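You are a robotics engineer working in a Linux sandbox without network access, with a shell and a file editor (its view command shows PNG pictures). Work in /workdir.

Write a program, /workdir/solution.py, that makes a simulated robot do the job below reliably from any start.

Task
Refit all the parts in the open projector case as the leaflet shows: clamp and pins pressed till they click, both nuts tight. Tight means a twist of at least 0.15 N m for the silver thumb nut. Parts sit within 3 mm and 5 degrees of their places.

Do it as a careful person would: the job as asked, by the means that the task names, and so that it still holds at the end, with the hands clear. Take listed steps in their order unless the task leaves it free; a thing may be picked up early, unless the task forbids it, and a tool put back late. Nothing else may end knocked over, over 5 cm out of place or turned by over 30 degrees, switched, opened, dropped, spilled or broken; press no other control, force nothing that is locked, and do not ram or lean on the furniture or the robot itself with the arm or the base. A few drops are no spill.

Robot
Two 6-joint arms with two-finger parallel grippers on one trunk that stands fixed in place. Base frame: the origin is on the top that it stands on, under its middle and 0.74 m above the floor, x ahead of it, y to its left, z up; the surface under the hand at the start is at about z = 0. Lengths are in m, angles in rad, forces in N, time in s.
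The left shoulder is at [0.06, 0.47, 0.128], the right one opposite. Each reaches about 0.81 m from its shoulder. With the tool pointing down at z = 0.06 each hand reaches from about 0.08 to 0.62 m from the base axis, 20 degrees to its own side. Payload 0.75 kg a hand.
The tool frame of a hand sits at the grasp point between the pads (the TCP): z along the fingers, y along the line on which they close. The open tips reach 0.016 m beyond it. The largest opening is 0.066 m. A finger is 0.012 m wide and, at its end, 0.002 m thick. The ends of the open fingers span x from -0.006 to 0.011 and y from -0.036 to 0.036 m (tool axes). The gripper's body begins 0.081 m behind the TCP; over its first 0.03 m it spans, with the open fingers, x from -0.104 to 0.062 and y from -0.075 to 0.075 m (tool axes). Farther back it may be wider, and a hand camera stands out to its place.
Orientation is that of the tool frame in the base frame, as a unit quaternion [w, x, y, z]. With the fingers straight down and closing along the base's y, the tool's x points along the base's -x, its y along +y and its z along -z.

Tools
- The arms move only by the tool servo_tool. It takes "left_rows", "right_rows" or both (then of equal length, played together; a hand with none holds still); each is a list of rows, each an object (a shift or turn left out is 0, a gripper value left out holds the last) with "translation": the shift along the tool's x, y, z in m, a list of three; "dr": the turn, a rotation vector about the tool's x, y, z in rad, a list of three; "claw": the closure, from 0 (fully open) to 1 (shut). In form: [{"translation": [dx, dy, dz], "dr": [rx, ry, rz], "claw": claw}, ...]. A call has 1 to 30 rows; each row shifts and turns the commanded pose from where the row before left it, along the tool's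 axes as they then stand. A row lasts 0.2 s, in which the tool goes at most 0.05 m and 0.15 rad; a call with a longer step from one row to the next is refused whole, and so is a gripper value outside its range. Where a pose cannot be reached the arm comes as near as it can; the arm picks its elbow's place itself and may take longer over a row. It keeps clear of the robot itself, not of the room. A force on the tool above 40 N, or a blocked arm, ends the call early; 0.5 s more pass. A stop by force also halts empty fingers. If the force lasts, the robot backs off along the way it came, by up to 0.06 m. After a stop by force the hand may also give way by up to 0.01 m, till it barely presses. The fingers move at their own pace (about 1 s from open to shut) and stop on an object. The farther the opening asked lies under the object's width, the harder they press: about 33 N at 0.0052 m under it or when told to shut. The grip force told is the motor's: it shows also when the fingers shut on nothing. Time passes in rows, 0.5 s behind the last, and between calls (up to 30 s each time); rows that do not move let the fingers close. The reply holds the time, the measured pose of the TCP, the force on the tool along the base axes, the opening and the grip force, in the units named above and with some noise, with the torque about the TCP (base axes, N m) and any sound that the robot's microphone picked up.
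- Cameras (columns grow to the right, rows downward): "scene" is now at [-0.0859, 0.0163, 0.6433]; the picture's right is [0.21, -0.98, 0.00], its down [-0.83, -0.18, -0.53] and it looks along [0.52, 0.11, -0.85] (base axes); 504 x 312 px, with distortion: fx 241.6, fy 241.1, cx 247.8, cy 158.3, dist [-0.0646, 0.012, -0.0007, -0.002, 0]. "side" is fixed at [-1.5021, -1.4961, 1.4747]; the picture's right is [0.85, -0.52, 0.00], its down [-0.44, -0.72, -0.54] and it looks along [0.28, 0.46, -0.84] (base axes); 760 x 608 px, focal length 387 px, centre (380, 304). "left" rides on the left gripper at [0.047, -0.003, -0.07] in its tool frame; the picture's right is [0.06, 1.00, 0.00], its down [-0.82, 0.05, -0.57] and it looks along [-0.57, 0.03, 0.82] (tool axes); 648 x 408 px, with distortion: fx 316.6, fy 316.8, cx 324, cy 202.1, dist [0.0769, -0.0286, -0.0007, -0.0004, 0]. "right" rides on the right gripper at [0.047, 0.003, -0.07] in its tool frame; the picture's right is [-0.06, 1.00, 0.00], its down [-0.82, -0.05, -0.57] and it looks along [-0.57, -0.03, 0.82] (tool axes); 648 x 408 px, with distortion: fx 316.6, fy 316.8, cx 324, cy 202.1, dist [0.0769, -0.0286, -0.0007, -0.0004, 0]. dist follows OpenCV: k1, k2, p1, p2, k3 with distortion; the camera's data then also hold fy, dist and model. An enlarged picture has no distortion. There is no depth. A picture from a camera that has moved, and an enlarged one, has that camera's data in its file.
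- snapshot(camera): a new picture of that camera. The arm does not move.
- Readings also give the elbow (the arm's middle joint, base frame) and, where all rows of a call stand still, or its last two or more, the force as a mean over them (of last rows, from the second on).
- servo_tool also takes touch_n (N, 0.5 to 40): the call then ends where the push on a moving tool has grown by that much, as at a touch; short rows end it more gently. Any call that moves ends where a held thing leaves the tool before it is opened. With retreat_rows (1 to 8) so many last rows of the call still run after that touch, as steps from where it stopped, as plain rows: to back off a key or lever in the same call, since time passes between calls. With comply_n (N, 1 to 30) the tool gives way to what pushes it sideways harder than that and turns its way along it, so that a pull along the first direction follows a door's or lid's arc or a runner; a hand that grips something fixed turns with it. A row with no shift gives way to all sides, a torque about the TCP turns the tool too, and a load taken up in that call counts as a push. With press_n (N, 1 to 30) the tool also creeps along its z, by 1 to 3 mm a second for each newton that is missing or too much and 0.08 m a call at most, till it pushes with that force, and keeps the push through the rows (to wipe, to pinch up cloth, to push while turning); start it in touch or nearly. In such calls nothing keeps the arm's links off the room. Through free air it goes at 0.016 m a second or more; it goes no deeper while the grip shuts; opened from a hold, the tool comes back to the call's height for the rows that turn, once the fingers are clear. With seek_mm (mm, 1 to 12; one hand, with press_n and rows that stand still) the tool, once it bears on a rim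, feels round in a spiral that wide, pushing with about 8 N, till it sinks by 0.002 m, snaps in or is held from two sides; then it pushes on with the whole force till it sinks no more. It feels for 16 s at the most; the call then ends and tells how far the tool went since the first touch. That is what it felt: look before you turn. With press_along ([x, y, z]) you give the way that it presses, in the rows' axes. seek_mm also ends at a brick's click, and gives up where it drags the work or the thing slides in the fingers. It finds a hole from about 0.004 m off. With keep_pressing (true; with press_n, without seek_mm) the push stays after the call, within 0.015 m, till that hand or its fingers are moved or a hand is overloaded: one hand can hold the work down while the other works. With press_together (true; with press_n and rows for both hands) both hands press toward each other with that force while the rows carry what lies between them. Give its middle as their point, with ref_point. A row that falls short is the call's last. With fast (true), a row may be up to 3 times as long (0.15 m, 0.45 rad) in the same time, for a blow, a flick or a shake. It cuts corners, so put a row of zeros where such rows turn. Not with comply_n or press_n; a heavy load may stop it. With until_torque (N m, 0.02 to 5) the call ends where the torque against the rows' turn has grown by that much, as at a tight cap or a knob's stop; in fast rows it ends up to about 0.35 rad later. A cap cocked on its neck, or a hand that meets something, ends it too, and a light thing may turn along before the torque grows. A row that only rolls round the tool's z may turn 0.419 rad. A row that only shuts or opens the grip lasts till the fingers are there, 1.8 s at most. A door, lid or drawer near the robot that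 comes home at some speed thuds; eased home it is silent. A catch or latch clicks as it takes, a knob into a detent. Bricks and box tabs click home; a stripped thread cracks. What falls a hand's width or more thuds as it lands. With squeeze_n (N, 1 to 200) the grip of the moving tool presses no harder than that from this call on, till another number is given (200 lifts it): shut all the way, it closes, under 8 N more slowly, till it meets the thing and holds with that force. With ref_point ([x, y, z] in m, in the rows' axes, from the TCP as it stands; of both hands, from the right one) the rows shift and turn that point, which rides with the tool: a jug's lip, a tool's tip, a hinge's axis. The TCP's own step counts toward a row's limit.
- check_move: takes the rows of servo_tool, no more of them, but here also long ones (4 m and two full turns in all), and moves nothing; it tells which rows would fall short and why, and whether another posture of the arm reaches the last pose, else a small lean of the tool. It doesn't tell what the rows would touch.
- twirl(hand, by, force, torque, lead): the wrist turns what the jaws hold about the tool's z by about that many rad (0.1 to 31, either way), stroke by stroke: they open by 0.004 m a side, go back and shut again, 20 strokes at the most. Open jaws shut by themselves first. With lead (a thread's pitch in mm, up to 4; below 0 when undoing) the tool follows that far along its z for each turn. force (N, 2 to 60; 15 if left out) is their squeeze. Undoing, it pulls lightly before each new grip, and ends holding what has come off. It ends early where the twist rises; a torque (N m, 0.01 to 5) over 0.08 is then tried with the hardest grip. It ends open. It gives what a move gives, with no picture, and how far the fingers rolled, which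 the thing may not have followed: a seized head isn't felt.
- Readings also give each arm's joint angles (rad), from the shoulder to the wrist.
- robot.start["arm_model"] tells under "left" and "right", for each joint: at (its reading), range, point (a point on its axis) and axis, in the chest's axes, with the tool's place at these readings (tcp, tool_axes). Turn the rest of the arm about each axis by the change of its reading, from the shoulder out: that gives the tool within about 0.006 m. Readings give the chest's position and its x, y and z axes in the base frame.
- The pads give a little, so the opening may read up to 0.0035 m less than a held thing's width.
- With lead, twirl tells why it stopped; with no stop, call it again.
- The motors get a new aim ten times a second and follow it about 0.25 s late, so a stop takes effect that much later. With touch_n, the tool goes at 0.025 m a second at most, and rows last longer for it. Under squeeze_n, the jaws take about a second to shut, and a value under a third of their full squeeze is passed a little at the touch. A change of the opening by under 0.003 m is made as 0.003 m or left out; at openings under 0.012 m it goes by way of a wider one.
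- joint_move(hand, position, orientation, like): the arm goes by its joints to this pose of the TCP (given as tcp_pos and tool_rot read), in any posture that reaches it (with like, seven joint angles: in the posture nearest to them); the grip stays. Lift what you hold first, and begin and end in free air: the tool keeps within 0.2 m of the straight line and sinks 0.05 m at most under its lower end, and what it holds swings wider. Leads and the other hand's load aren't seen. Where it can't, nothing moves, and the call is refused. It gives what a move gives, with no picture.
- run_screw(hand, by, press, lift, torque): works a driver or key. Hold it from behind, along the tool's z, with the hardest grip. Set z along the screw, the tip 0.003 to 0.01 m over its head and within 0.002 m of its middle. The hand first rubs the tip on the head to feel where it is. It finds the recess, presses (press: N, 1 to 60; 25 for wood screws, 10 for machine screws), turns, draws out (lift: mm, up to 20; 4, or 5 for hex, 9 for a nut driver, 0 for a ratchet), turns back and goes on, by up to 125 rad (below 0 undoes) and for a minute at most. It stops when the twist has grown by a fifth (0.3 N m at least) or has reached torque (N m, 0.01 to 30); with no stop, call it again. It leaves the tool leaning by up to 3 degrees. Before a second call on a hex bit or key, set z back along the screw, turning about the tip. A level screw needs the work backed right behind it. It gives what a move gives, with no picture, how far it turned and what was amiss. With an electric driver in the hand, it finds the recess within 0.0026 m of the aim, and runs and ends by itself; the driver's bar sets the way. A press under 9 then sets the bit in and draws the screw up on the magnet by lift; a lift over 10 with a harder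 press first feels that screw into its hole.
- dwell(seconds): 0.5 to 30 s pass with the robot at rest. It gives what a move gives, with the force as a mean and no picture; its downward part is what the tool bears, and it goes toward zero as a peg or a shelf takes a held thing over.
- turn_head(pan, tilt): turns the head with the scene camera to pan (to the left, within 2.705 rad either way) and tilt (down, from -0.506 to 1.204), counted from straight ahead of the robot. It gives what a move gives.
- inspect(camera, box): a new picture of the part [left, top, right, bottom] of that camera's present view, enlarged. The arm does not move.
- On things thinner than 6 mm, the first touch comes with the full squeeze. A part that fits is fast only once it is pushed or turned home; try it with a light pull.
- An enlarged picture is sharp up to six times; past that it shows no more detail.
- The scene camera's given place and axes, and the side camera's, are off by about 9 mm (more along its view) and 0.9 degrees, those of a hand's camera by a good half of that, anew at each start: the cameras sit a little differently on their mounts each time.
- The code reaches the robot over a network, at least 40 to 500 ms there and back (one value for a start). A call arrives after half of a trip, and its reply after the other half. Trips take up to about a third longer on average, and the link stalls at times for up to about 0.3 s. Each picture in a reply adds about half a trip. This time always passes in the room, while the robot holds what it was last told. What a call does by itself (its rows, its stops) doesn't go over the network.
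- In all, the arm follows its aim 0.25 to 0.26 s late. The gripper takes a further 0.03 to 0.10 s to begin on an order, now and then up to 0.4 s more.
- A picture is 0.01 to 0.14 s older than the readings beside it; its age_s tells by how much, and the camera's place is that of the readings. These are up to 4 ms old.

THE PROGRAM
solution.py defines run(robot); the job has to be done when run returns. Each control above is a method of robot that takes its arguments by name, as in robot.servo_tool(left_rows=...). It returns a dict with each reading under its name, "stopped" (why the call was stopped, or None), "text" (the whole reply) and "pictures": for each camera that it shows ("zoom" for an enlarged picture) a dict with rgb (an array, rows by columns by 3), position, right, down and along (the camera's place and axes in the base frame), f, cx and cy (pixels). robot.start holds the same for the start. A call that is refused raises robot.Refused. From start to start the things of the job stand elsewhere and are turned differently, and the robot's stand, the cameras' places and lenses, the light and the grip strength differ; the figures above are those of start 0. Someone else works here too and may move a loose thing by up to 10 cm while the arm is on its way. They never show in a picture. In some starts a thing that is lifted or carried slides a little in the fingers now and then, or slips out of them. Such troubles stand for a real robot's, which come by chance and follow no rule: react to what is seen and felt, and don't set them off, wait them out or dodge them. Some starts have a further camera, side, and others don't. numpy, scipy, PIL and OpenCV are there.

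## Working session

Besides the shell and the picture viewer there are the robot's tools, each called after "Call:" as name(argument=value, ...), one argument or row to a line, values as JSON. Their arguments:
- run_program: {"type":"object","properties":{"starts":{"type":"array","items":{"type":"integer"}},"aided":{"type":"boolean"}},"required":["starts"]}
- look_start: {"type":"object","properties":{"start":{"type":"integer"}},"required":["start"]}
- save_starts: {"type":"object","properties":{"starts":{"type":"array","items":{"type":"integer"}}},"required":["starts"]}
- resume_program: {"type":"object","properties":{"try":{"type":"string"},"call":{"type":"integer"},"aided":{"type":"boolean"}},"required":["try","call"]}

Start 0 reads:
time_s: 0.0
left_tcp_pos: [0.2942, 0.1961, 0.2831]
left_tool_rot: [-0.004, 0.001, 1.0, 0.006]
left_ft_force: [0.8, 0.6, 0.6]
left_moment: [0.0, 0.05, -0.02]
left_finger_gap: 0.066
left_gripper_force: 0.1
left_joint angles: [0.864, 0.031, 0.0, 1.351, 0.0, 1.775, 0.86]
left_elbow: [0.1052, 0.4181, 0.426]
right_tcp_pos: [0.3498, -0.0472, 0.2236]
right_tool_rot: [-0.004, -0.002, 1.0, -0.007]
right_ft_force: [-0.3, 0.0, 0.4]
right_moment: [-0.01, -0.01, -0.03]
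right_finger_gap: 0.066
right_gripper_force: 0.0
right_joint angles: [0.97, 0.663, 0.0, 0.581, 0.0, 1.913, 0.965]
right_elbow: [0.1909, -0.279, 0.328]
chest position: [0.0002, 0.0, 0.128]
chest axes: [[1.0, 0.0, 0.0], [0.0, 1.0, 0.0], [0.0, 0.0, 1.0]]
head pan, tilt: [0.216, 1.009]
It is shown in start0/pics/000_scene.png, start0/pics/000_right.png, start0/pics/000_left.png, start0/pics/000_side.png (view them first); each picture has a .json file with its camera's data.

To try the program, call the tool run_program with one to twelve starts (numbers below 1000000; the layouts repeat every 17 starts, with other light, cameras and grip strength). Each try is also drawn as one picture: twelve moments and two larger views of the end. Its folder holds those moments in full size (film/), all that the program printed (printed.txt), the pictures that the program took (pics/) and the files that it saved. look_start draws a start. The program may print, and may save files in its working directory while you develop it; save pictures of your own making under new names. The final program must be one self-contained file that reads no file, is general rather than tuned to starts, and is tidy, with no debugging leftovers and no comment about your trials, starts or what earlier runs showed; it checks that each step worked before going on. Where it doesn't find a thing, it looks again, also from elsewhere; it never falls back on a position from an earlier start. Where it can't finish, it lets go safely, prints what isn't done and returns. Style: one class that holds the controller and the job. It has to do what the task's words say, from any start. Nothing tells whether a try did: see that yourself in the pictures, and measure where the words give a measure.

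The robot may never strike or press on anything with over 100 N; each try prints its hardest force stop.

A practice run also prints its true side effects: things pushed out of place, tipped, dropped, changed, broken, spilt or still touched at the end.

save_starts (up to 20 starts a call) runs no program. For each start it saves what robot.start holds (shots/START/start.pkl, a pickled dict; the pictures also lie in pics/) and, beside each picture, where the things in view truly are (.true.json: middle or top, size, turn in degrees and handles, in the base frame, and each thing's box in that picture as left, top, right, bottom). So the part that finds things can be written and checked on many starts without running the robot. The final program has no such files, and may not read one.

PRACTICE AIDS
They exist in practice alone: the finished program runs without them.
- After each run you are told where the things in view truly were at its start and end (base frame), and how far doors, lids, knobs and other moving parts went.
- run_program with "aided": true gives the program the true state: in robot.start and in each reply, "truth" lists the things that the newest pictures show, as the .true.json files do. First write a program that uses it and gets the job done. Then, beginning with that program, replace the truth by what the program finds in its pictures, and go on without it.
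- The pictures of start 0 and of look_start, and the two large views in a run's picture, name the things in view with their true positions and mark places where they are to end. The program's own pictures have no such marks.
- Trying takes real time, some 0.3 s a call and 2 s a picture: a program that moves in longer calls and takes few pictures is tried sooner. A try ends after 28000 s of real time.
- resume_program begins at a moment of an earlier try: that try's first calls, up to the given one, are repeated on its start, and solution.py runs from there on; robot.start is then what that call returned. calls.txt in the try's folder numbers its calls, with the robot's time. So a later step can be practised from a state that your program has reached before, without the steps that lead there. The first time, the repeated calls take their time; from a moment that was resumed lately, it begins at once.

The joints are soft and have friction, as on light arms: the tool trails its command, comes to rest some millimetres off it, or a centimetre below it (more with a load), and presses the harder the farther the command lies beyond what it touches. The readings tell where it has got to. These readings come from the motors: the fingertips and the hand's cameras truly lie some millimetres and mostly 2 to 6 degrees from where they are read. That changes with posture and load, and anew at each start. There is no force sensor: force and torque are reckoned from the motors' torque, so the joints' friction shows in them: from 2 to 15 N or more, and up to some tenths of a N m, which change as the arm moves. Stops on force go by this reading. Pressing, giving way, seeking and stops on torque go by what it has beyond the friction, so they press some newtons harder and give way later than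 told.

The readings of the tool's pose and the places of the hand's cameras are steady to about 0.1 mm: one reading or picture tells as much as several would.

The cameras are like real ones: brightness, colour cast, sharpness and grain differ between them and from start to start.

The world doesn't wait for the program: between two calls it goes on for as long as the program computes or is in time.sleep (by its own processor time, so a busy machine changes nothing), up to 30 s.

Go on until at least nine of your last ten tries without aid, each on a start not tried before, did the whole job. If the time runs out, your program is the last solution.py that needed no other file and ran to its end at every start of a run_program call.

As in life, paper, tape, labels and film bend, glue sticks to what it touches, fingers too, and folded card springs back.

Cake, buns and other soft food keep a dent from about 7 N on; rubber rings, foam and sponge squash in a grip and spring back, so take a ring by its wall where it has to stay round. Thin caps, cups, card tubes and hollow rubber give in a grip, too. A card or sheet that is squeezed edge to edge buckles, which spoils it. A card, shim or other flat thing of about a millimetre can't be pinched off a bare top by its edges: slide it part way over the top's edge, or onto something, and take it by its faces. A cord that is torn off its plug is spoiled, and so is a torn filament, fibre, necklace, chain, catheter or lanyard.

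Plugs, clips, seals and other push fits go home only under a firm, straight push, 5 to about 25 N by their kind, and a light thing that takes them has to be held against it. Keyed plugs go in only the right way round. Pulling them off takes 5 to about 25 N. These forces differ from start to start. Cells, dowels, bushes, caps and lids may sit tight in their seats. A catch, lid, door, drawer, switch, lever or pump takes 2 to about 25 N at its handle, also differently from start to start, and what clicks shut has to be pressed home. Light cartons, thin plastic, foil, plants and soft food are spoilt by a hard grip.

```bash
cd /workdir; ls -laR . | head -50; cat start0/pics/*.json; nproc; free -g; python3 -V
```

```text
.:
total 16
drwxr-xr-x  4 agent agent 4096 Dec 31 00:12 .
drwxr-xr-x 22 root  root  4096 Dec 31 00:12 ..
drwxr-xr-x  2 agent agent 4096 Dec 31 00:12 pics
drwxr-xr-x  3 agent agent 4096 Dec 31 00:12 start0

./pics:
total 8
drwxr-xr-x 2 agent agent 4096 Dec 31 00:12 .
drwxr-xr-x 4 agent agent 4096 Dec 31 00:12 ..

./start0:
total 12
drwxr-xr-x 3 agent agent 4096 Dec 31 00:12 .
drwxr-xr-x 4 agent agent 4096 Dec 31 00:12 ..
drwxr-xr-x 2 agent agent 4096 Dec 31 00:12 pics

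./start0/pics:
total 1700
drwxr-xr-x 2 agent agent   4096 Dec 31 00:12 .
drwxr-xr-x 3 agent agent   4096 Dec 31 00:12 ..
-rw-r--r-- 1 agent agent    278 Jan  1  1970 000_left.json
-rw-r--r-- 1 agent agent 401204 Jan  1  1970 000_left.png
-rw-r--r-- 1 agent agent    279 Jan  1  1970 000_right.json
-rw-r--r-- 1 agent agent 329059 Jan  1  1970 000_right.png
-rw-r--r-- 1 agent agent    277 Jan  1  1970 000_scene.json
-rw-r--r-- 1 agent agent 242308 Jan  1  1970 000_scene.png
-rw-r--r-- 1 agent agent    200 Jan  1  1970 000_side.json
-rw-r--r-- 1 agent agent 734604 Jan  1  1970 000_side.png
{"position": [0.2477, 0.1931, 0.3542], "right": [-0.0579, 0.9983, 0.0111], "down": [0.8225, 0.0414, 0.5671], "along": [0.5657, 0.0421, -0.8236], "f": 316.6, "cx": 324.0, "cy": 202.1, "fy": 316.8, "dist": [0.0769, -0.0286, -0.0007, -0.0004, 0], "model": "radial", "age_s": 0.089}{"position": [0.3025, -0.0426, 0.2943], "right": [0.0553, 0.9983, -0.015], "down": [0.8223, -0.037, 0.5677], "along": [0.5663, -0.0437, -0.8231], "f": 316.6, "cx": 324.0, "cy": 202.1, "fy": 316.8, "dist": [0.0769, -0.0286, -0.0007, -0.0004, 0], "model": "radial", "age_s": 0.091}{"position": [-0.0859, 0.0163, 0.6433], "right": [0.2146, -0.9767, 0.0], "down": [-0.8269, -0.1817, -0.5322], "along": [0.5198, 0.1142, -0.8466], "f": 241.6, "cx": 247.8, "cy": 158.3, "fy": 241.1, "dist": [-0.0646, 0.012, -0.0007, -0.002, 0], "model": "radial", "age_s": 0.101}{"position": [-1.5021, -1.4961, 1.4747], "right": [0.8514, -0.5245, 0.0], "down": [-0.4414, -0.7165, -0.5402], "along": [0.2833, 0.4599, -0.8416], "f": 387.0, "cx": 380.0, "cy": 304.0, "age_s": 0.104}2
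               total        used        free      shared  buff/cache   available
Mem:               3           0           3           0           0           3
Swap:              0           0           0
Python 3.13.15
```

View /workdir/start0/pics/000_scene.png

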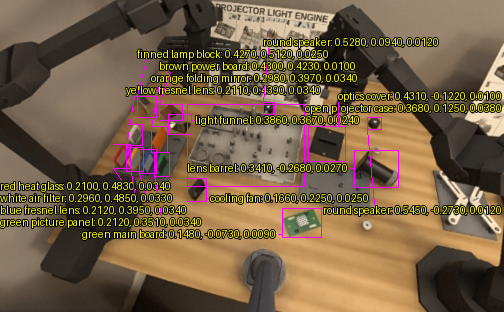

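View /workdir/start0/pics/000_right.png

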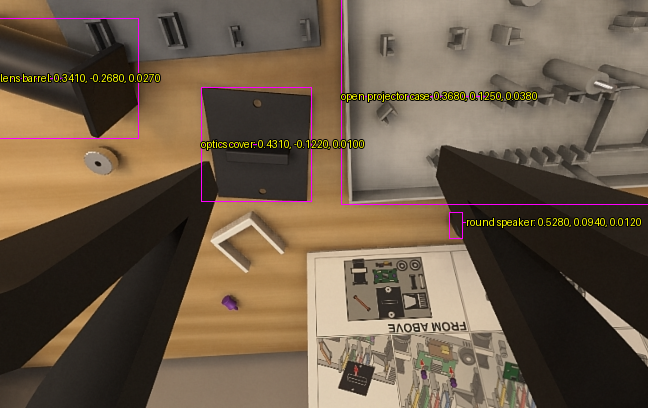

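View /workdir/start0/pics/000_left.png

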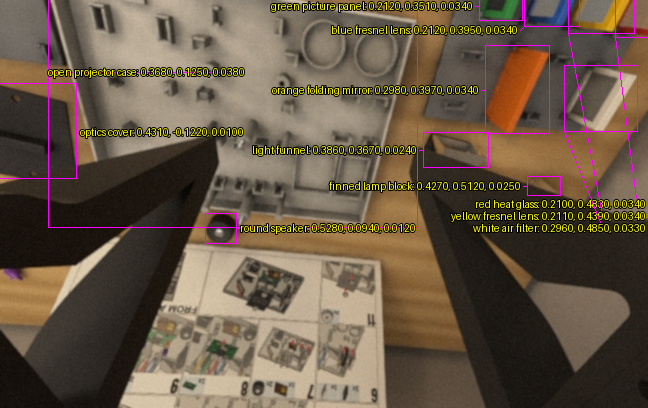

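View /workdir/start0/pics/000_side.png

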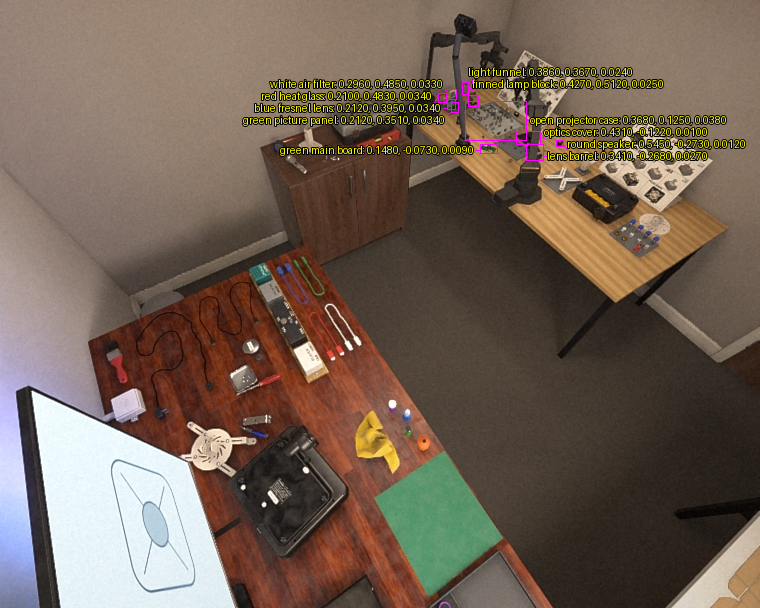

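Call:
save_starts(
  starts=[0,1,2,3,4,5,6,7,8,9,10,11,12,13,14,15,16],
)

```text
shots/0: start.pkl, pics/000_scene.true.json, pics/000_right.true.json, pics/000_left.true.json, pics/000_side.true.json
shots/1: start.pkl, pics/000_scene.true.json, pics/000_right.true.json, pics/000_left.true.json, pics/000_side.true.json
shots/2: start.pkl, pics/000_scene.true.json, pics/000_right.true.json, pics/000_left.true.json, pics/000_side.true.json
shots/3: start.pkl, pics/000_scene.true.json, pics/000_right.true.json, pics/000_left.true.json, pics/000_side.true.json
shots/4: start.pkl, pics/000_scene.true.json, pics/000_right.true.json, pics/000_left.true.json, pics/000_side.true.json
shots/5: start.pkl, pics/000_scene.true.json, pics/000_right.true.json, pics/000_left.true.json, pics/000_side.true.json
shots/6: start.pkl, pics/000_scene.true.json, pics/000_right.true.json, pics/000_left.true.json, pics/000_side.true.json
shots/7: start.pkl, pics/000_scene.true.json, pics/000_right.true.json, pics/000_left.true.json, pics/000_side.true.json
shots/8: start.pkl, pics/000_scene.true.json, pics/000_right.true.json, pics/000_left.true.json, pics/000_side.true.json
shots/9: start.pkl, pics/000_scene.true.json, pics/000_right.true.json, pics/000_left.true.json, pics/000_side.true.json
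shots/10: start.pkl, pics/000_scene.true.json, pics/000_right.true.json, pics/000_left.true.json, pics/000_side.true.json
shots/11: start.pkl, pics/000_scene.true.json, pics/000_right.true.json, pics/000_left.true.json, pics/000_side.true.json
shots/12: start.pkl, pics/000_scene.true.json, pics/000_right.true.json, pics/000_left.true.json, pics/000_side.true.json
shots/13: start.pkl, pics/000_scene.true.json, pics/000_right.true.json, pics/000_left.true.json, pics/000_side.true.json
shots/14: start.pkl, pics/000_scene.true.json, pics/000_right.true.json, pics/000_left.true.json, pics/000_side.true.json
shots/15: start.pkl, pics/000_scene.true.json, pics/000_right.true.json, pics/000_left.true.json, pics/000_side.true.json
shots/16: start.pkl, pics/000_scene.true.json, pics/000_right.true.json, pics/000_left.true.json, pics/000_side.true.json
```

```bash
cd /workdir; ls -R shots/0; python3 -c "
import json,pickle
for c in ['scene','right','left','side']:
    d=json.load(open(f'shots/0/pics/000_{c}.true.json'))
    print(c)
    if isinstance(d,list):
        for x in d: print(' ',x)
    else: print(d)
s=pickle.load(open('shots/0/start.pkl','rb'))
for k,v in s.items():
    if k=='pictures':
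        for kk,vv in v.items(): print(kk,{a:(b if a!='rgb' else b.shape) for a,b in vv.items()})
    else: print(k,v)
"; pip list 2>/dev/null
```

```text
shots/0:
pics
start.pkl

shots/0/pics:
000_left.json
000_left.png
000_left.true.json
000_right.json
000_right.png
000_right.true.json
000_scene.json
000_scene.png
000_scene.true.json
000_side.json
000_side.png
000_side.true.json
scene
{'time_s': 0.0, 'things': [{'name': 'open projector case', 'centre': [0.368, 0.125, 0.038], 'size': [0.32, 0.236, 0.076], 'yaw': -91.0, 'tilt': 0, 'foot_top_z': [0.0, 0.076], 'box': [187, 104, 304, 186]}, {'name': 'blue fresnel lens', 'centre': [0.212, 0.395, 0.034], 'size': [0.006, 0.058, 0.052], 'yaw': -89.0, 'tilt': 0, 'foot_top_z': [0.008, 0.06], 'box': [139, 149, 156, 173]}, {'name': 'red heat glass', 'centre': [0.21, 0.483, 0.034], 'size': [0.006, 0.058, 0.052], 'yaw': -89.0, 'tilt': 0, 'foot_top_z': [0.008, 0.06], 'box': [113, 144, 130, 168]}, {'name': 'green picture panel', 'centre': [0.212, 0.351, 0.034], 'size': [0.006, 0.058, 0.052], 'yaw': -89.0, 'tilt': 0, 'foot_top_z': [0.008, 0.06], 'box': [154, 152, 169, 176]}, {'name': 'yellow fresnel lens', 'centre': [0.211, 0.439, 0.034], 'size': [0.006, 0.058, 0.052], 'yaw': -89.0, 'tilt': 0, 'foot_top_z': [0.008, 0.06], 'box': [126, 147, 143, 171]}, {'name': 'orange folding mirror', 'centre': [0.298, 0.397, 0.034], 'size': [0.006, 0.072, 0.052], 'yaw': -89.0, 'tilt': 0, 'foot_top_z': [0.008, 0.06], 'box': [151, 126, 167, 152]}, {'name': 'white air filter', 'centre': [0.296, 0.485, 0.033], 'size': [0.008, 0.052, 0.05], 'yaw': -89.0, 'tilt': 0, 'foot_top_z': [0.008, 0.058], 'box': [127, 124, 142, 145]}, {'name': 'cooling fan', 'centre': [0.166, 0.225, 0.025], 'size': [0.015, 0.05, 0.05], 'yaw': 71.0, 'tilt': 0, 'foot_top_z': [0.0, 0.05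], 'box': [187, 178, 206, 201]}, {'name': 'brown power board', 'centre': [0.43, 0.423, 0.01], 'size': [0.022, 0.058, 0.052], 'yaw': 64.0, 'tilt': 90, 'foot_top_z': [-0.007, 0.027], 'box': [159, 104, 182, 120]}, {'name': 'finned lamp block', 'centre': [0.427, 0.512, 0.025], 'size': [0.03, 0.052, 0.05], 'yaw': 147.0, 'tilt': 0, 'foot_top_z': [0.0, 0.05], 'box': [137, 96, 156, 117]}, {'name': 'light funnel', 'centre': [0.386, 0.367, 0.024], 'size': [0.044, 0.052, 0.048], 'yaw': 173.0, 'tilt': 0, 'foot_top_z': [0.0, 0.048], 'box': [168, 114, 191, 134]}, {'name': 'lens barrel', 'centre': [0.341, -0.268, 0.027], 'size': [0.054, 0.105, 0.054], 'yaw': -19.0, 'tilt': 16, 'foot_top_z': [-0.012, 0.066], 'box': [354, 150, 398, 187]}, {'name': 'optics cover', 'centre': [0.431, -0.122, 0.01], 'size': [0.096, 0.114, 0.019], 'yaw': -98.0, 'tilt': 0, 'foot_top_z': [0.0, 0.019], 'box': [308, 126, 345, 161]}, {'name': 'green main board', 'centre': [0.148, -0.073, 0.009], 'size': [0.092, 0.052, 0.018], 'yaw': 121.0, 'tilt': 0, 'foot_top_z': [0.0, 0.018], 'box': [282, 208, 321, 237]}, {'name': 'round speaker', 'centre': [0.528, 0.094, 0.012], 'size': [0.036, 0.036, 0.024], 'yaw': -126.0, 'tilt': 0, 'foot_top_z': [0.0, 0.024], 'box': [263, 102, 274, 114]}, {'name': 'round speaker', 'centre': [0.545, -0.273, 0.012], 'size': [0.036, 0.036, 0.024], 'yaw': 105.0, 'tilt': 0, 'foot_top_z': [0.0, 0.024], 'box': [367, 117, 381, 129]}]}
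right
{'time_s': 0.0, 'things': [{'name': 'open projector case', 'centre': [0.368, 0.125, 0.038], 'size': [0.32, 0.236, 0.076], 'yaw': -91.0, 'tilt': 0, 'foot_top_z': [0.0, 0.076], 'box': [341, -10, 658, 204]}, {'name': 'blue fresnel lens', 'centre': [0.212, 0.395, 0.034], 'size': [0.006, 0.058, 0.052], 'yaw': -89.0, 'tilt': 0, 'foot_top_z': [0.008, 0.06]}, {'name': 'red heat glass', 'centre': [0.21, 0.483, 0.034], 'size': [0.006, 0.058, 0.052], 'yaw': -89.0, 'tilt': 0, 'foot_top_z': [0.008, 0.06]}, {'name': 'green picture panel', 'centre': [0.212, 0.351, 0.034], 'size': [0.006, 0.058, 0.052], 'yaw': -89.0, 'tilt': 0, 'foot_top_z': [0.008, 0.06]}, {'name': 'yellow fresnel lens', 'centre': [0.211, 0.439, 0.034], 'size': [0.006, 0.058, 0.052], 'yaw': -89.0, 'tilt': 0, 'foot_top_z': [0.008, 0.06]}, {'name': 'orange folding mirror', 'centre': [0.298, 0.397, 0.034], 'size': [0.006, 0.072, 0.052], 'yaw': -89.0, 'tilt': 0, 'foot_top_z': [0.008, 0.06]}, {'name': 'white air filter', 'centre': [0.296, 0.485, 0.033], 'size': [0.008, 0.052, 0.05], 'yaw': -89.0, 'tilt': 0, 'foot_top_z': [0.008, 0.058]}, {'name': 'cooling fan', 'centre': [0.166, 0.225, 0.025], 'size': [0.015, 0.05, 0.05], 'yaw': 71.0, 'tilt': 0, 'foot_top_z': [0.0, 0.05]}, {'name': 'brown power board', 'centre': [0.43, 0.423, 0.01], 'size': [0.022, 0.058, 0.052], 'yaw': 64.0, 'tilt': 90, 'foot_top_z': [-0.007, 0.027]}, {'name': 'finned lamp block', 'centre': [0.427, 0.512, 0.025], 'size': [0.03, 0.052, 0.05], 'yaw': 147.0, 'tilt': 0, 'foot_top_z': [0.0, 0.05]}, {'name': 'light funnel', 'centre': [0.386, 0.367, 0.024], 'size': [0.044, 0.052, 0.048], 'yaw': 173.0, 'tilt': 0, 'foot_top_z': [0.0, 0.048]}, {'name': 'lens barrel', 'centre': [0.341, -0.268, 0.027], 'size': [0.054, 0.105, 0.054], 'yaw': -19.0, 'tilt': 16, 'foot_top_z':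 [-0.012, 0.066], 'box': [-11, 18, 138, 138]}, {'name': 'optics cover', 'centre': [0.431, -0.122, 0.01], 'size': [0.096, 0.114, 0.019], 'yaw': -98.0, 'tilt': 0, 'foot_top_z': [0.0, 0.019], 'box': [201, 87, 311, 201]}, {'name': 'green main board', 'centre': [0.148, -0.073, 0.009], 'size': [0.092, 0.052, 0.018], 'yaw': 121.0, 'tilt': 0, 'foot_top_z': [0.0, 0.018]}, {'name': 'round speaker', 'centre': [0.528, 0.094, 0.012], 'size': [0.036, 0.036, 0.024], 'yaw': -126.0, 'tilt': 0, 'foot_top_z': [0.0, 0.024], 'box': [449, 212, 462, 238]}, {'name': 'round speaker', 'centre': [0.545, -0.273, 0.012], 'size': [0.036, 0.036, 0.024], 'yaw': 105.0, 'tilt': 0, 'foot_top_z': [0.0, 0.024]}]}
left
{'time_s': 0.0, 'things': [{'name': 'open projector case', 'centre': [0.368, 0.125, 0.038], 'size': [0.32, 0.236, 0.076], 'yaw': -91.0, 'tilt': 0, 'foot_top_z': [0.0, 0.076], 'box': [48, -10, 417, 227]}, {'name': 'blue fresnel lens', 'centre': [0.212, 0.395, 0.034], 'size': [0.006, 0.058, 0.052], 'yaw': -89.0, 'tilt': 0, 'foot_top_z': [0.008, 0.06], 'box': [524, -10, 579, 26]}, {'name': 'red heat glass', 'centre': [0.21, 0.483, 0.034], 'size': [0.006, 0.058, 0.052], 'yaw': -89.0, 'tilt': 0, 'foot_top_z': [0.008, 0.06], 'box': [615, -10, 658, 37]}, {'name': 'green picture panel', 'centre': [0.212, 0.351, 0.034], 'size': [0.006, 0.058, 0.052], 'yaw': -89.0, 'tilt': 0, 'foot_top_z': [0.008, 0.06], 'box': [479, -8, 522, 20]}, {'name': 'yellow fresnel lens', 'centre': [0.211, 0.439, 0.034], 'size': [0.006, 0.058, 0.052], 'yaw': -89.0, 'tilt': 0, 'foot_top_z': [0.008, 0.06], 'box': [568, -10, 634, 33]}, {'name': 'orange folding mirror', 'centre': [0.298, 0.397, 0.034], 'size': [0.006, 0.072, 0.052], 'yaw': -89.0, 'tilt': 0, 'foot_top_z': [0.008, 0.06], 'box': [485, 45, 549, 133]}, {'name': 'white air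 filter', 'centre': [0.296, 0.485, 0.033], 'size': [0.008, 0.052, 0.05], 'yaw': -89.0, 'tilt': 0, 'foot_top_z': [0.008, 0.058], 'box': [564, 65, 637, 131]}, {'name': 'cooling fan', 'centre': [0.166, 0.225, 0.025], 'size': [0.015, 0.05, 0.05], 'yaw': 71.0, 'tilt': 0, 'foot_top_z': [0.0, 0.05]}, {'name': 'brown power board', 'centre': [0.43, 0.423, 0.01], 'size': [0.022, 0.058, 0.052], 'yaw': 64.0, 'tilt': 90, 'foot_top_z': [-0.007, 0.027]}, {'name': 'finned lamp block', 'centre': [0.427, 0.512, 0.025], 'size': [0.03, 0.052, 0.05], 'yaw': 147.0, 'tilt': 0, 'foot_top_z': [0.0, 0.05], 'box': [527, 176, 560, 195]}, {'name': 'light funnel', 'centre': [0.386, 0.367, 0.024], 'size': [0.044, 0.052, 0.048], 'yaw': 173.0, 'tilt': 0, 'foot_top_z': [0.0, 0.048], 'box': [423, 132, 488, 167]}, {'name': 'lens barrel', 'centre': [0.341, -0.268, 0.027], 'size': [0.054, 0.105, 0.054], 'yaw': -19.0, 'tilt': 16, 'foot_top_z': [-0.012, 0.066]}, {'name': 'optics cover', 'centre': [0.431, -0.122, 0.01], 'size': [0.096, 0.114, 0.019], 'yaw': -98.0, 'tilt': 0, 'foot_top_z': [0.0, 0.019], 'box': [-11, 83, 76, 178]}, {'name': 'green main board', 'centre': [0.148, -0.073, 0.009], 'size': [0.092, 0.052, 0.018], 'yaw': 121.0, 'tilt': 0, 'foot_top_z': [0.0, 0.018]}, {'name': 'round speaker', 'centre': [0.528, 0.094, 0.012], 'size': [0.036, 0.036, 0.024], 'yaw': -126.0, 'tilt': 0, 'foot_top_z': [0.0, 0.024], 'box': [205, 213, 236, 243]}, {'name': 'round speaker', 'centre': [0.545, -0.273, 0.012], 'size': [0.036, 0.036, 0.024], 'yaw': 105.0, 'tilt': 0, 'foot_top_z': [0.0, 0.024]}]}
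side
{'time_s': 0.0, 'things': [{'name': 'open projector case', 'centre': [0.368, 0.125, 0.038], 'size': [0.32, 0.236, 0.076], 'yaw': -91.0, 'tilt': 0, 'foot_top_z': [0.0, 0.076], 'box': [465, 101, 526, 140]}, {'name': 'blue fresnel lens', 'centre': [0.212, 0.395, 0.034], 'size': [0.006, 0.058, 0.052], 'yaw': -89.0, 'tilt': 0, 'foot_top_z': [0.008, 0.06], 'box': [447, 99, 455, 109]}, {'name': 'red heat glass', 'centre': [0.21, 0.483, 0.034], 'size': [0.006, 0.058, 0.052], 'yaw': -89.0, 'tilt': 0, 'foot_top_z': [0.008, 0.06], 'box': [438, 93, 446, 102]}, {'name': 'green picture panel', 'centre': [0.212, 0.351, 0.034], 'size': [0.006, 0.058, 0.052], 'yaw': -89.0, 'tilt': 0, 'foot_top_z': [0.008, 0.06], 'box': [451, 102, 458, 112]}, {'name': 'yellow fresnel lens', 'centre': [0.211, 0.439, 0.034], 'size': [0.006, 0.058, 0.052], 'yaw': -89.0, 'tilt': 0, 'foot_top_z': [0.008, 0.06]}, {'name': 'orange folding mirror', 'centre': [0.298, 0.397, 0.034], 'size': [0.006, 0.072, 0.052], 'yaw': -89.0, 'tilt': 0, 'foot_top_z': [0.008, 0.06]}, {'name': 'white air filter', 'centre': [0.296, 0.485, 0.033], 'size': [0.008, 0.052, 0.05], 'yaw': -89.0, 'tilt': 0, 'foot_top_z': [0.008, 0.058], 'box': [449, 89, 456, 99]}, {'name': 'cooling fan', 'centre': [0.166, 0.225, 0.025], 'size': [0.015, 0.05, 0.05], 'yaw': 71.0, 'tilt': 0, 'foot_top_z': [0.0, 0.05]}, {'name': 'brown power board', 'centre': [0.43, 0.423, 0.01], 'size': [0.022, 0.058, 0.052], 'yaw': 64.0, 'tilt': 90, 'foot_top_z': [-0.007, 0.027]}, {'name': 'finned lamp block', 'centre': [0.427, 0.512, 0.025], 'size': [0.03, 0.052, 0.05], 'yaw': 147.0, 'tilt': 0, 'foot_top_z': [0.0, 0.05], 'box': [462, 82, 468, 94]}, {'name': 'light funnel', 'centre': [0.386, 0.367, 0.024], 'size': [0.044, 0.052, 0.048], 'yaw': 173.0, 'tilt': 0, 'foot_top_z':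 [0.0, 0.048], 'box': [468, 95, 478, 106]}, {'name': 'lens barrel', 'centre': [0.341, -0.268, 0.027], 'size': [0.054, 0.105, 0.054], 'yaw': -19.0, 'tilt': 16, 'foot_top_z': [-0.012, 0.066], 'box': [526, 144, 543, 160]}, {'name': 'optics cover', 'centre': [0.431, -0.122, 0.01], 'size': [0.096, 0.114, 0.019], 'yaw': -98.0, 'tilt': 0, 'foot_top_z': [0.0, 0.019], 'box': [516, 131, 540, 144]}, {'name': 'green main board', 'centre': [0.148, -0.073, 0.009], 'size': [0.092, 0.052, 0.018], 'yaw': 121.0, 'tilt': 0, 'foot_top_z': [0.0, 0.018], 'box': [480, 144, 497, 153]}, {'name': 'round speaker', 'centre': [0.528, 0.094, 0.012], 'size': [0.036, 0.036, 0.024], 'yaw': -126.0, 'tilt': 0, 'foot_top_z': [0.0, 0.024]}, {'name': 'round speaker', 'centre': [0.545, -0.273, 0.012], 'size': [0.036, 0.036, 0.024], 'yaw': 105.0, 'tilt': 0, 'foot_top_z': [0.0, 0.024], 'box': [556, 140, 563, 146]}]}
stopped None
text time_s: 0.0
left_tcp_pos: [0.2942, 0.1961, 0.2831]
left_tool_rot: [-0.004, 0.001, 1.0, 0.006]
left_ft_force: [0.8, 0.6, 0.6]
left_moment: [0.0, 0.05, -0.02]
left_finger_gap: 0.066
left_gripper_force: 0.1
left_joint angles: [0.864, 0.031, 0.0, 1.351, 0.0, 1.775, 0.86]
left_elbow: [0.1052, 0.4181, 0.426]
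right_tcp_pos: [0.3498, -0.0472, 0.2236]
right_tool_rot: [-0.004, -0.002, 1.0, -0.007]
right_ft_force: [-0.3, 0.0, 0.4]
right_moment: [-0.01, -0.01, -0.03]
right_finger_gap: 0.066
right_gripper_force: 0.0
right_joint angles: [0.97, 0.663, 0.0, 0.581, 0.0, 1.913, 0.965]
right_elbow: [0.1909, -0.279, 0.328]
chest position: [0.0002, 0.0, 0.128]
chest axes: [[1.0, 0.0, 0.0], [0.0, 1.0, 0.0], [0.0, 0.0, 1.0]]
head pan, tilt: [0.216, 1.009]
time_s 0.0
left_tcp_pos [0.2942, 0.1961, 0.2831]
left_tool_rot [-0.004, 0.001, 1.0, 0.006]
left_ft_force [0.8, 0.6, 0.6]
left_moment [0.0, 0.05, -0.02]
left_finger_gap 0.066
left_gripper_force 0.1
left_joint angles [0.864, 0.031, 0.0, 1.351, 0.0, 1.775, 0.86]
left_elbow [0.1052, 0.4181, 0.426]
right_tcp_pos [0.3498, -0.0472, 0.2236]
right_tool_rot [-0.004, -0.002, 1.0, -0.007]
right_ft_force [-0.3, 0.0, 0.4]
right_moment [-0.01, -0.01, -0.03]
right_finger_gap 0.066
right_gripper_force 0.0
right_joint angles [0.97, 0.663, 0.0, 0.581, 0.0, 1.913, 0.965]
right_elbow [0.1909, -0.279, 0.328]
chest position [0.0002, 0.0, 0.128]
chest axes [[1.0, 0.0, 0.0], [0.0, 1.0, 0.0], [0.0, 0.0, 1.0]]
head pan, tilt [0.216, 1.009]
scene {'position': array([-0.0859,  0.0163,  0.6433]), 'right': array([ 0.2146, -0.9767,  0.    ]), 'down': array([-0.8269, -0.1817, -0.5322]), 'along': array([ 0.5198,  0.1142, -0.8466]), 'f': 241.6, 'cx': 247.8, 'cy': 158.3, 'fy': 241.1, 'dist': array([-0.0646,  0.012 , -0.0007, -0.002 ,  0.    ]), 'model': 'radial', 'age_s': 0.101, 'rgb': (312, 504, 3)}
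right {'position': array([ 0.3025, -0.0426,  0.2943]), 'right': array([ 0.0553,  0.9983, -0.015 ]), 'down': array([ 0.8223, -0.037 ,  0.5677]), 'along': array([ 0.5663, -0.0437, -0.8231]), 'f': 316.6, 'cx': 324.0, 'cy': 202.1, 'fy': 316.8, 'dist': array([ 0.0769, -0.0286, -0.0007, -0.0004,  0.    ]), 'model': 'radial', 'age_s': 0.091, 'rgb': (408, 648, 3)}
left {'position': array([0.2477, 0.1931, 0.3542]), 'right': array([-0.0579,  0.9983,  0.0111]), 'down': array([0.8225, 0.0414, 0.5671]), 'along': array([ 0.5657,  0.0421, -0.8236]), 'f': 316.6, 'cx': 324.0, 'cy': 202.1, 'fy': 316.8, 'dist': array([ 0.0769, -0.0286, -0.0007, -0.0004,  0.    ]), 'model': 'radial', 'age_s': 0.089, 'rgb': (408, 648, 3)}
side {'position': array([-1.5021, -1.4961,  1.4747]), 'right': array([ 0.8514, -0.5245,  0.    ]), 'down': array([-0.4414, -0.7165, -0.5402]), 'along': array([ 0.2833,  0.4599, -0.8416]), 'f': 387.0, 'cx': 380.0, 'cy': 304.0, 'age_s': 0.104, 'rgb': (608, 760, 3)}
arm_model {'left': {'at': [0.86376, 0.03054, 0.0, 1.35054, 0.00035, 1.7757, 0.86062], 'range': [[-3.05433, 3.05433], [-1.81514, 1.22173], [0.0, 0.0], [0.03491, 3.10669], [-3.05433, 3.05433], [-1.8326, 2.19911], [-3.05433, 3.05433]], 'point': [[0.06, 0.47, -0.048], [0.06, 0.47, 0.0], [0.06, 0.47, 0.0], [0.1046, 0.4178, 0.2981], [0.2322, 0.2684, 0.3358], [0.296, 0.1938, 0.3546], [0.2949, 0.195, 0.2499]], 'axis': [[0.0, 0.0, -1.0], [0.7603, 0.6496, 0.0], [0.0, 0.0, 0.0], [0.7603, 0.6496, 0.0], [-0.6379, 0.7467, -0.1885], [0.7603, 0.6495, -0.0003], [0.0101, -0.0114, 0.9999]], 'slides': [False, False, False, False, False, False, False], 'tcp': [0.2941, 0.196, 0.1549], 'tool_axes': [[-1.0, 0.0023, 0.0094], [0.0025, 0.9999, 0.0114], [-0.0093, 0.0114, -0.9999]]}, 'right': {'at': [0.97005, 0.66392, 0.0, 0.58189, 0.00052, 1.91288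, 0.96534], 'range': [[-3.05433, 3.05433], [-1.81514, 1.22173], [0.0, 0.0], [0.03491, 3.10669], [-3.05433, 3.05433], [-1.8326, 2.19911], [-3.05433, 3.05433]], 'point': [[0.06, -0.47, -0.048], [0.06, -0.47, 0.0], [0.06, -0.47, 0.0], [0.191, -0.2788, 0.1996], [0.2981, -0.1225, 0.2635], [0.3517, -0.0443, 0.2955], [0.3507, -0.0458, 0.1907]], 'axis': [[0.0, 0.0, 1.0], [-0.8249, 0.5653, 0.0], [0.0, 0.0, 0.0], [-0.8249, 0.5653, 0.0], [0.5357, 0.7817, 0.3194], [-0.825, 0.5652, 0.0005], [-0.01, -0.0137, -0.9999]], 'slides': [False, False, False, False, False, False, False], 'tcp': [0.3498, -0.0471, 0.0957], 'tool_axes': [[-1.0, -0.0039, 0.0092], [-0.0041, 0.9999, -0.0137], [-0.0092, -0.0137, -0.9999]]}}
```

```bash
cd /workdir; python3 -c "
import numpy, scipy, cv2, PIL; print(numpy.__version__, scipy.__version__, cv2.__version__, PIL.__version__)
import pkgutil; print(sorted(m.name for m in pkgutil.iter_modules() if not m.name.startswith('_')))
"; which gcc g++ cc clang
mkdir -p v; python3 -c "
import pickle, numpy as np, cv2
for g in range(3):
    ims=[]
    for s in range(g*6,min(17,g*6+6)):
        d=pickle.load(open(f'shots/{s}/start.pkl','rb'))
        im=d['pictures']['scene']['rgb'][:,:,::-1]
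        im=cv2.resize(im,(882,546),interpolation=cv2.INTER_CUBIC)
        cv2.putText(im,str(s),(10,30),0,1,(0,255,255),2)
        ims.append(im)
    while len(ims)<6: ims.append(np.zeros_like(ims[0]))
    cv2.imwrite(f'v/m{g}.png',np.vstack([np.hstack(ims[i:i+2]) for i in (0,2,4)]))
"
```

```text
2.3.5 1.16.1 4.12.0 12.3.0
['OpenGL', 'PIL', 'abc', 'absl', 'antigravity', 'argparse', 'array', 'ast', 'asyncio', 'base64', 'bdb', 'binascii', 'bisect', 'bz2', 'cProfile', 'calendar', 'cmath', 'cmd', 'code', 'codecs', 'codeop', 'collections', 'colorsys', 'compileall', 'concurrent', 'configparser', 'contextlib', 'contextvars', 'copy', 'copyreg', 'csv', 'ctypes', 'curses', 'cv2', 'dataclasses', 'datetime', 'dbm', 'decimal', 'difflib', 'dis', 'doctest', 'email', 'encodings', 'ensurepip', 'enum', 'etils', 'fcntl', 'filecmp', 'fileinput', 'fnmatch', 'fractions', 'fsspec', 'ftplib', 'functools', 'genericpath', 'getopt', 'getpass', 'gettext', 'glfw', 'glob', 'graphlib', 'grp', 'gzip', 'hashlib', 'heapq', 'hmac', 'html', 'http', 'idlelib', 'imaplib', 'importlib', 'importlib_resources', 'inspect', 'io', 'ipaddress', 'json', 'keyword', 'linecache', 'locale', 'logging', 'lzma', 'mailbox', 'math', 'mimetypes', 'mmap', 'modulefinder', 'mujoco', 'multiprocessing', 'netrc', 'ntpath', 'nturl2path', 'numbers', 'numpy', 'opcode', 'operator', 'optparse', 'os', 'pathlib', 'pdb', 'pickle', 'pickletools', 'pkgutil', 'platform', 'plistlib', 'poplib', 'posixpath', 'pprint', 'profile', 'pstats', 'pty', 'py_compile', 'pyclbr', 'pydoc', 'pydoc_data', 'pyexpat', 'queue', 'quopri', 'random', 're', 'readline', 'reprlib', 'resource', 'rlcompleter', 'robot_link', 'runpy', 'sched', 'scipy', 'secrets', 'select', 'selectors', 'shelve', 'shlex', 'shutil', 'signal', 'site', 'smtplib', 'socket', 'socketserver', 'sqlite3',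 'sre_compile', 'sre_constants', 'sre_parse', 'ssl', 'stat', 'statistics', 'string', 'stringprep', 'struct', 'subprocess', 'symtable', 'sysconfig', 'syslog', 'tabnanny', 'tarfile', 'tempfile', 'termios', 'test', 'textwrap', 'this', 'threading', 'timeit', 'tkinter', 'token', 'tokenize', 'tomllib', 'trace', 'traceback', 'tracemalloc', 'tty', 'turtle', 'turtledemo', 'types', 'typing', 'typing_extensions', 'unicodedata', 'unittest', 'urllib', 'uuid', 'venv', 'warnings', 'wave', 'weakref', 'webbrowser', 'wsgiref', 'xml', 'xmlrpc', 'xxlimited', 'xxlimited_35', 'xxsubtype', 'zipapp', 'zipfile', 'zipimport', 'zipp', 'zlib', 'zoneinfo']which: no gcc in (/usr/local/sbin:/usr/local/bin:/usr/sbin:/usr/bin:/sbin:/bin)
which: no g++ in (/usr/local/sbin:/usr/local/bin:/usr/sbin:/usr/bin:/sbin:/bin)
which: no cc in (/usr/local/sbin:/usr/local/bin:/usr/sbin:/usr/bin:/sbin:/bin)
which: no clang in (/usr/local/sbin:/usr/local/bin:/usr/sbin:/usr/bin:/sbin:/bin)
```

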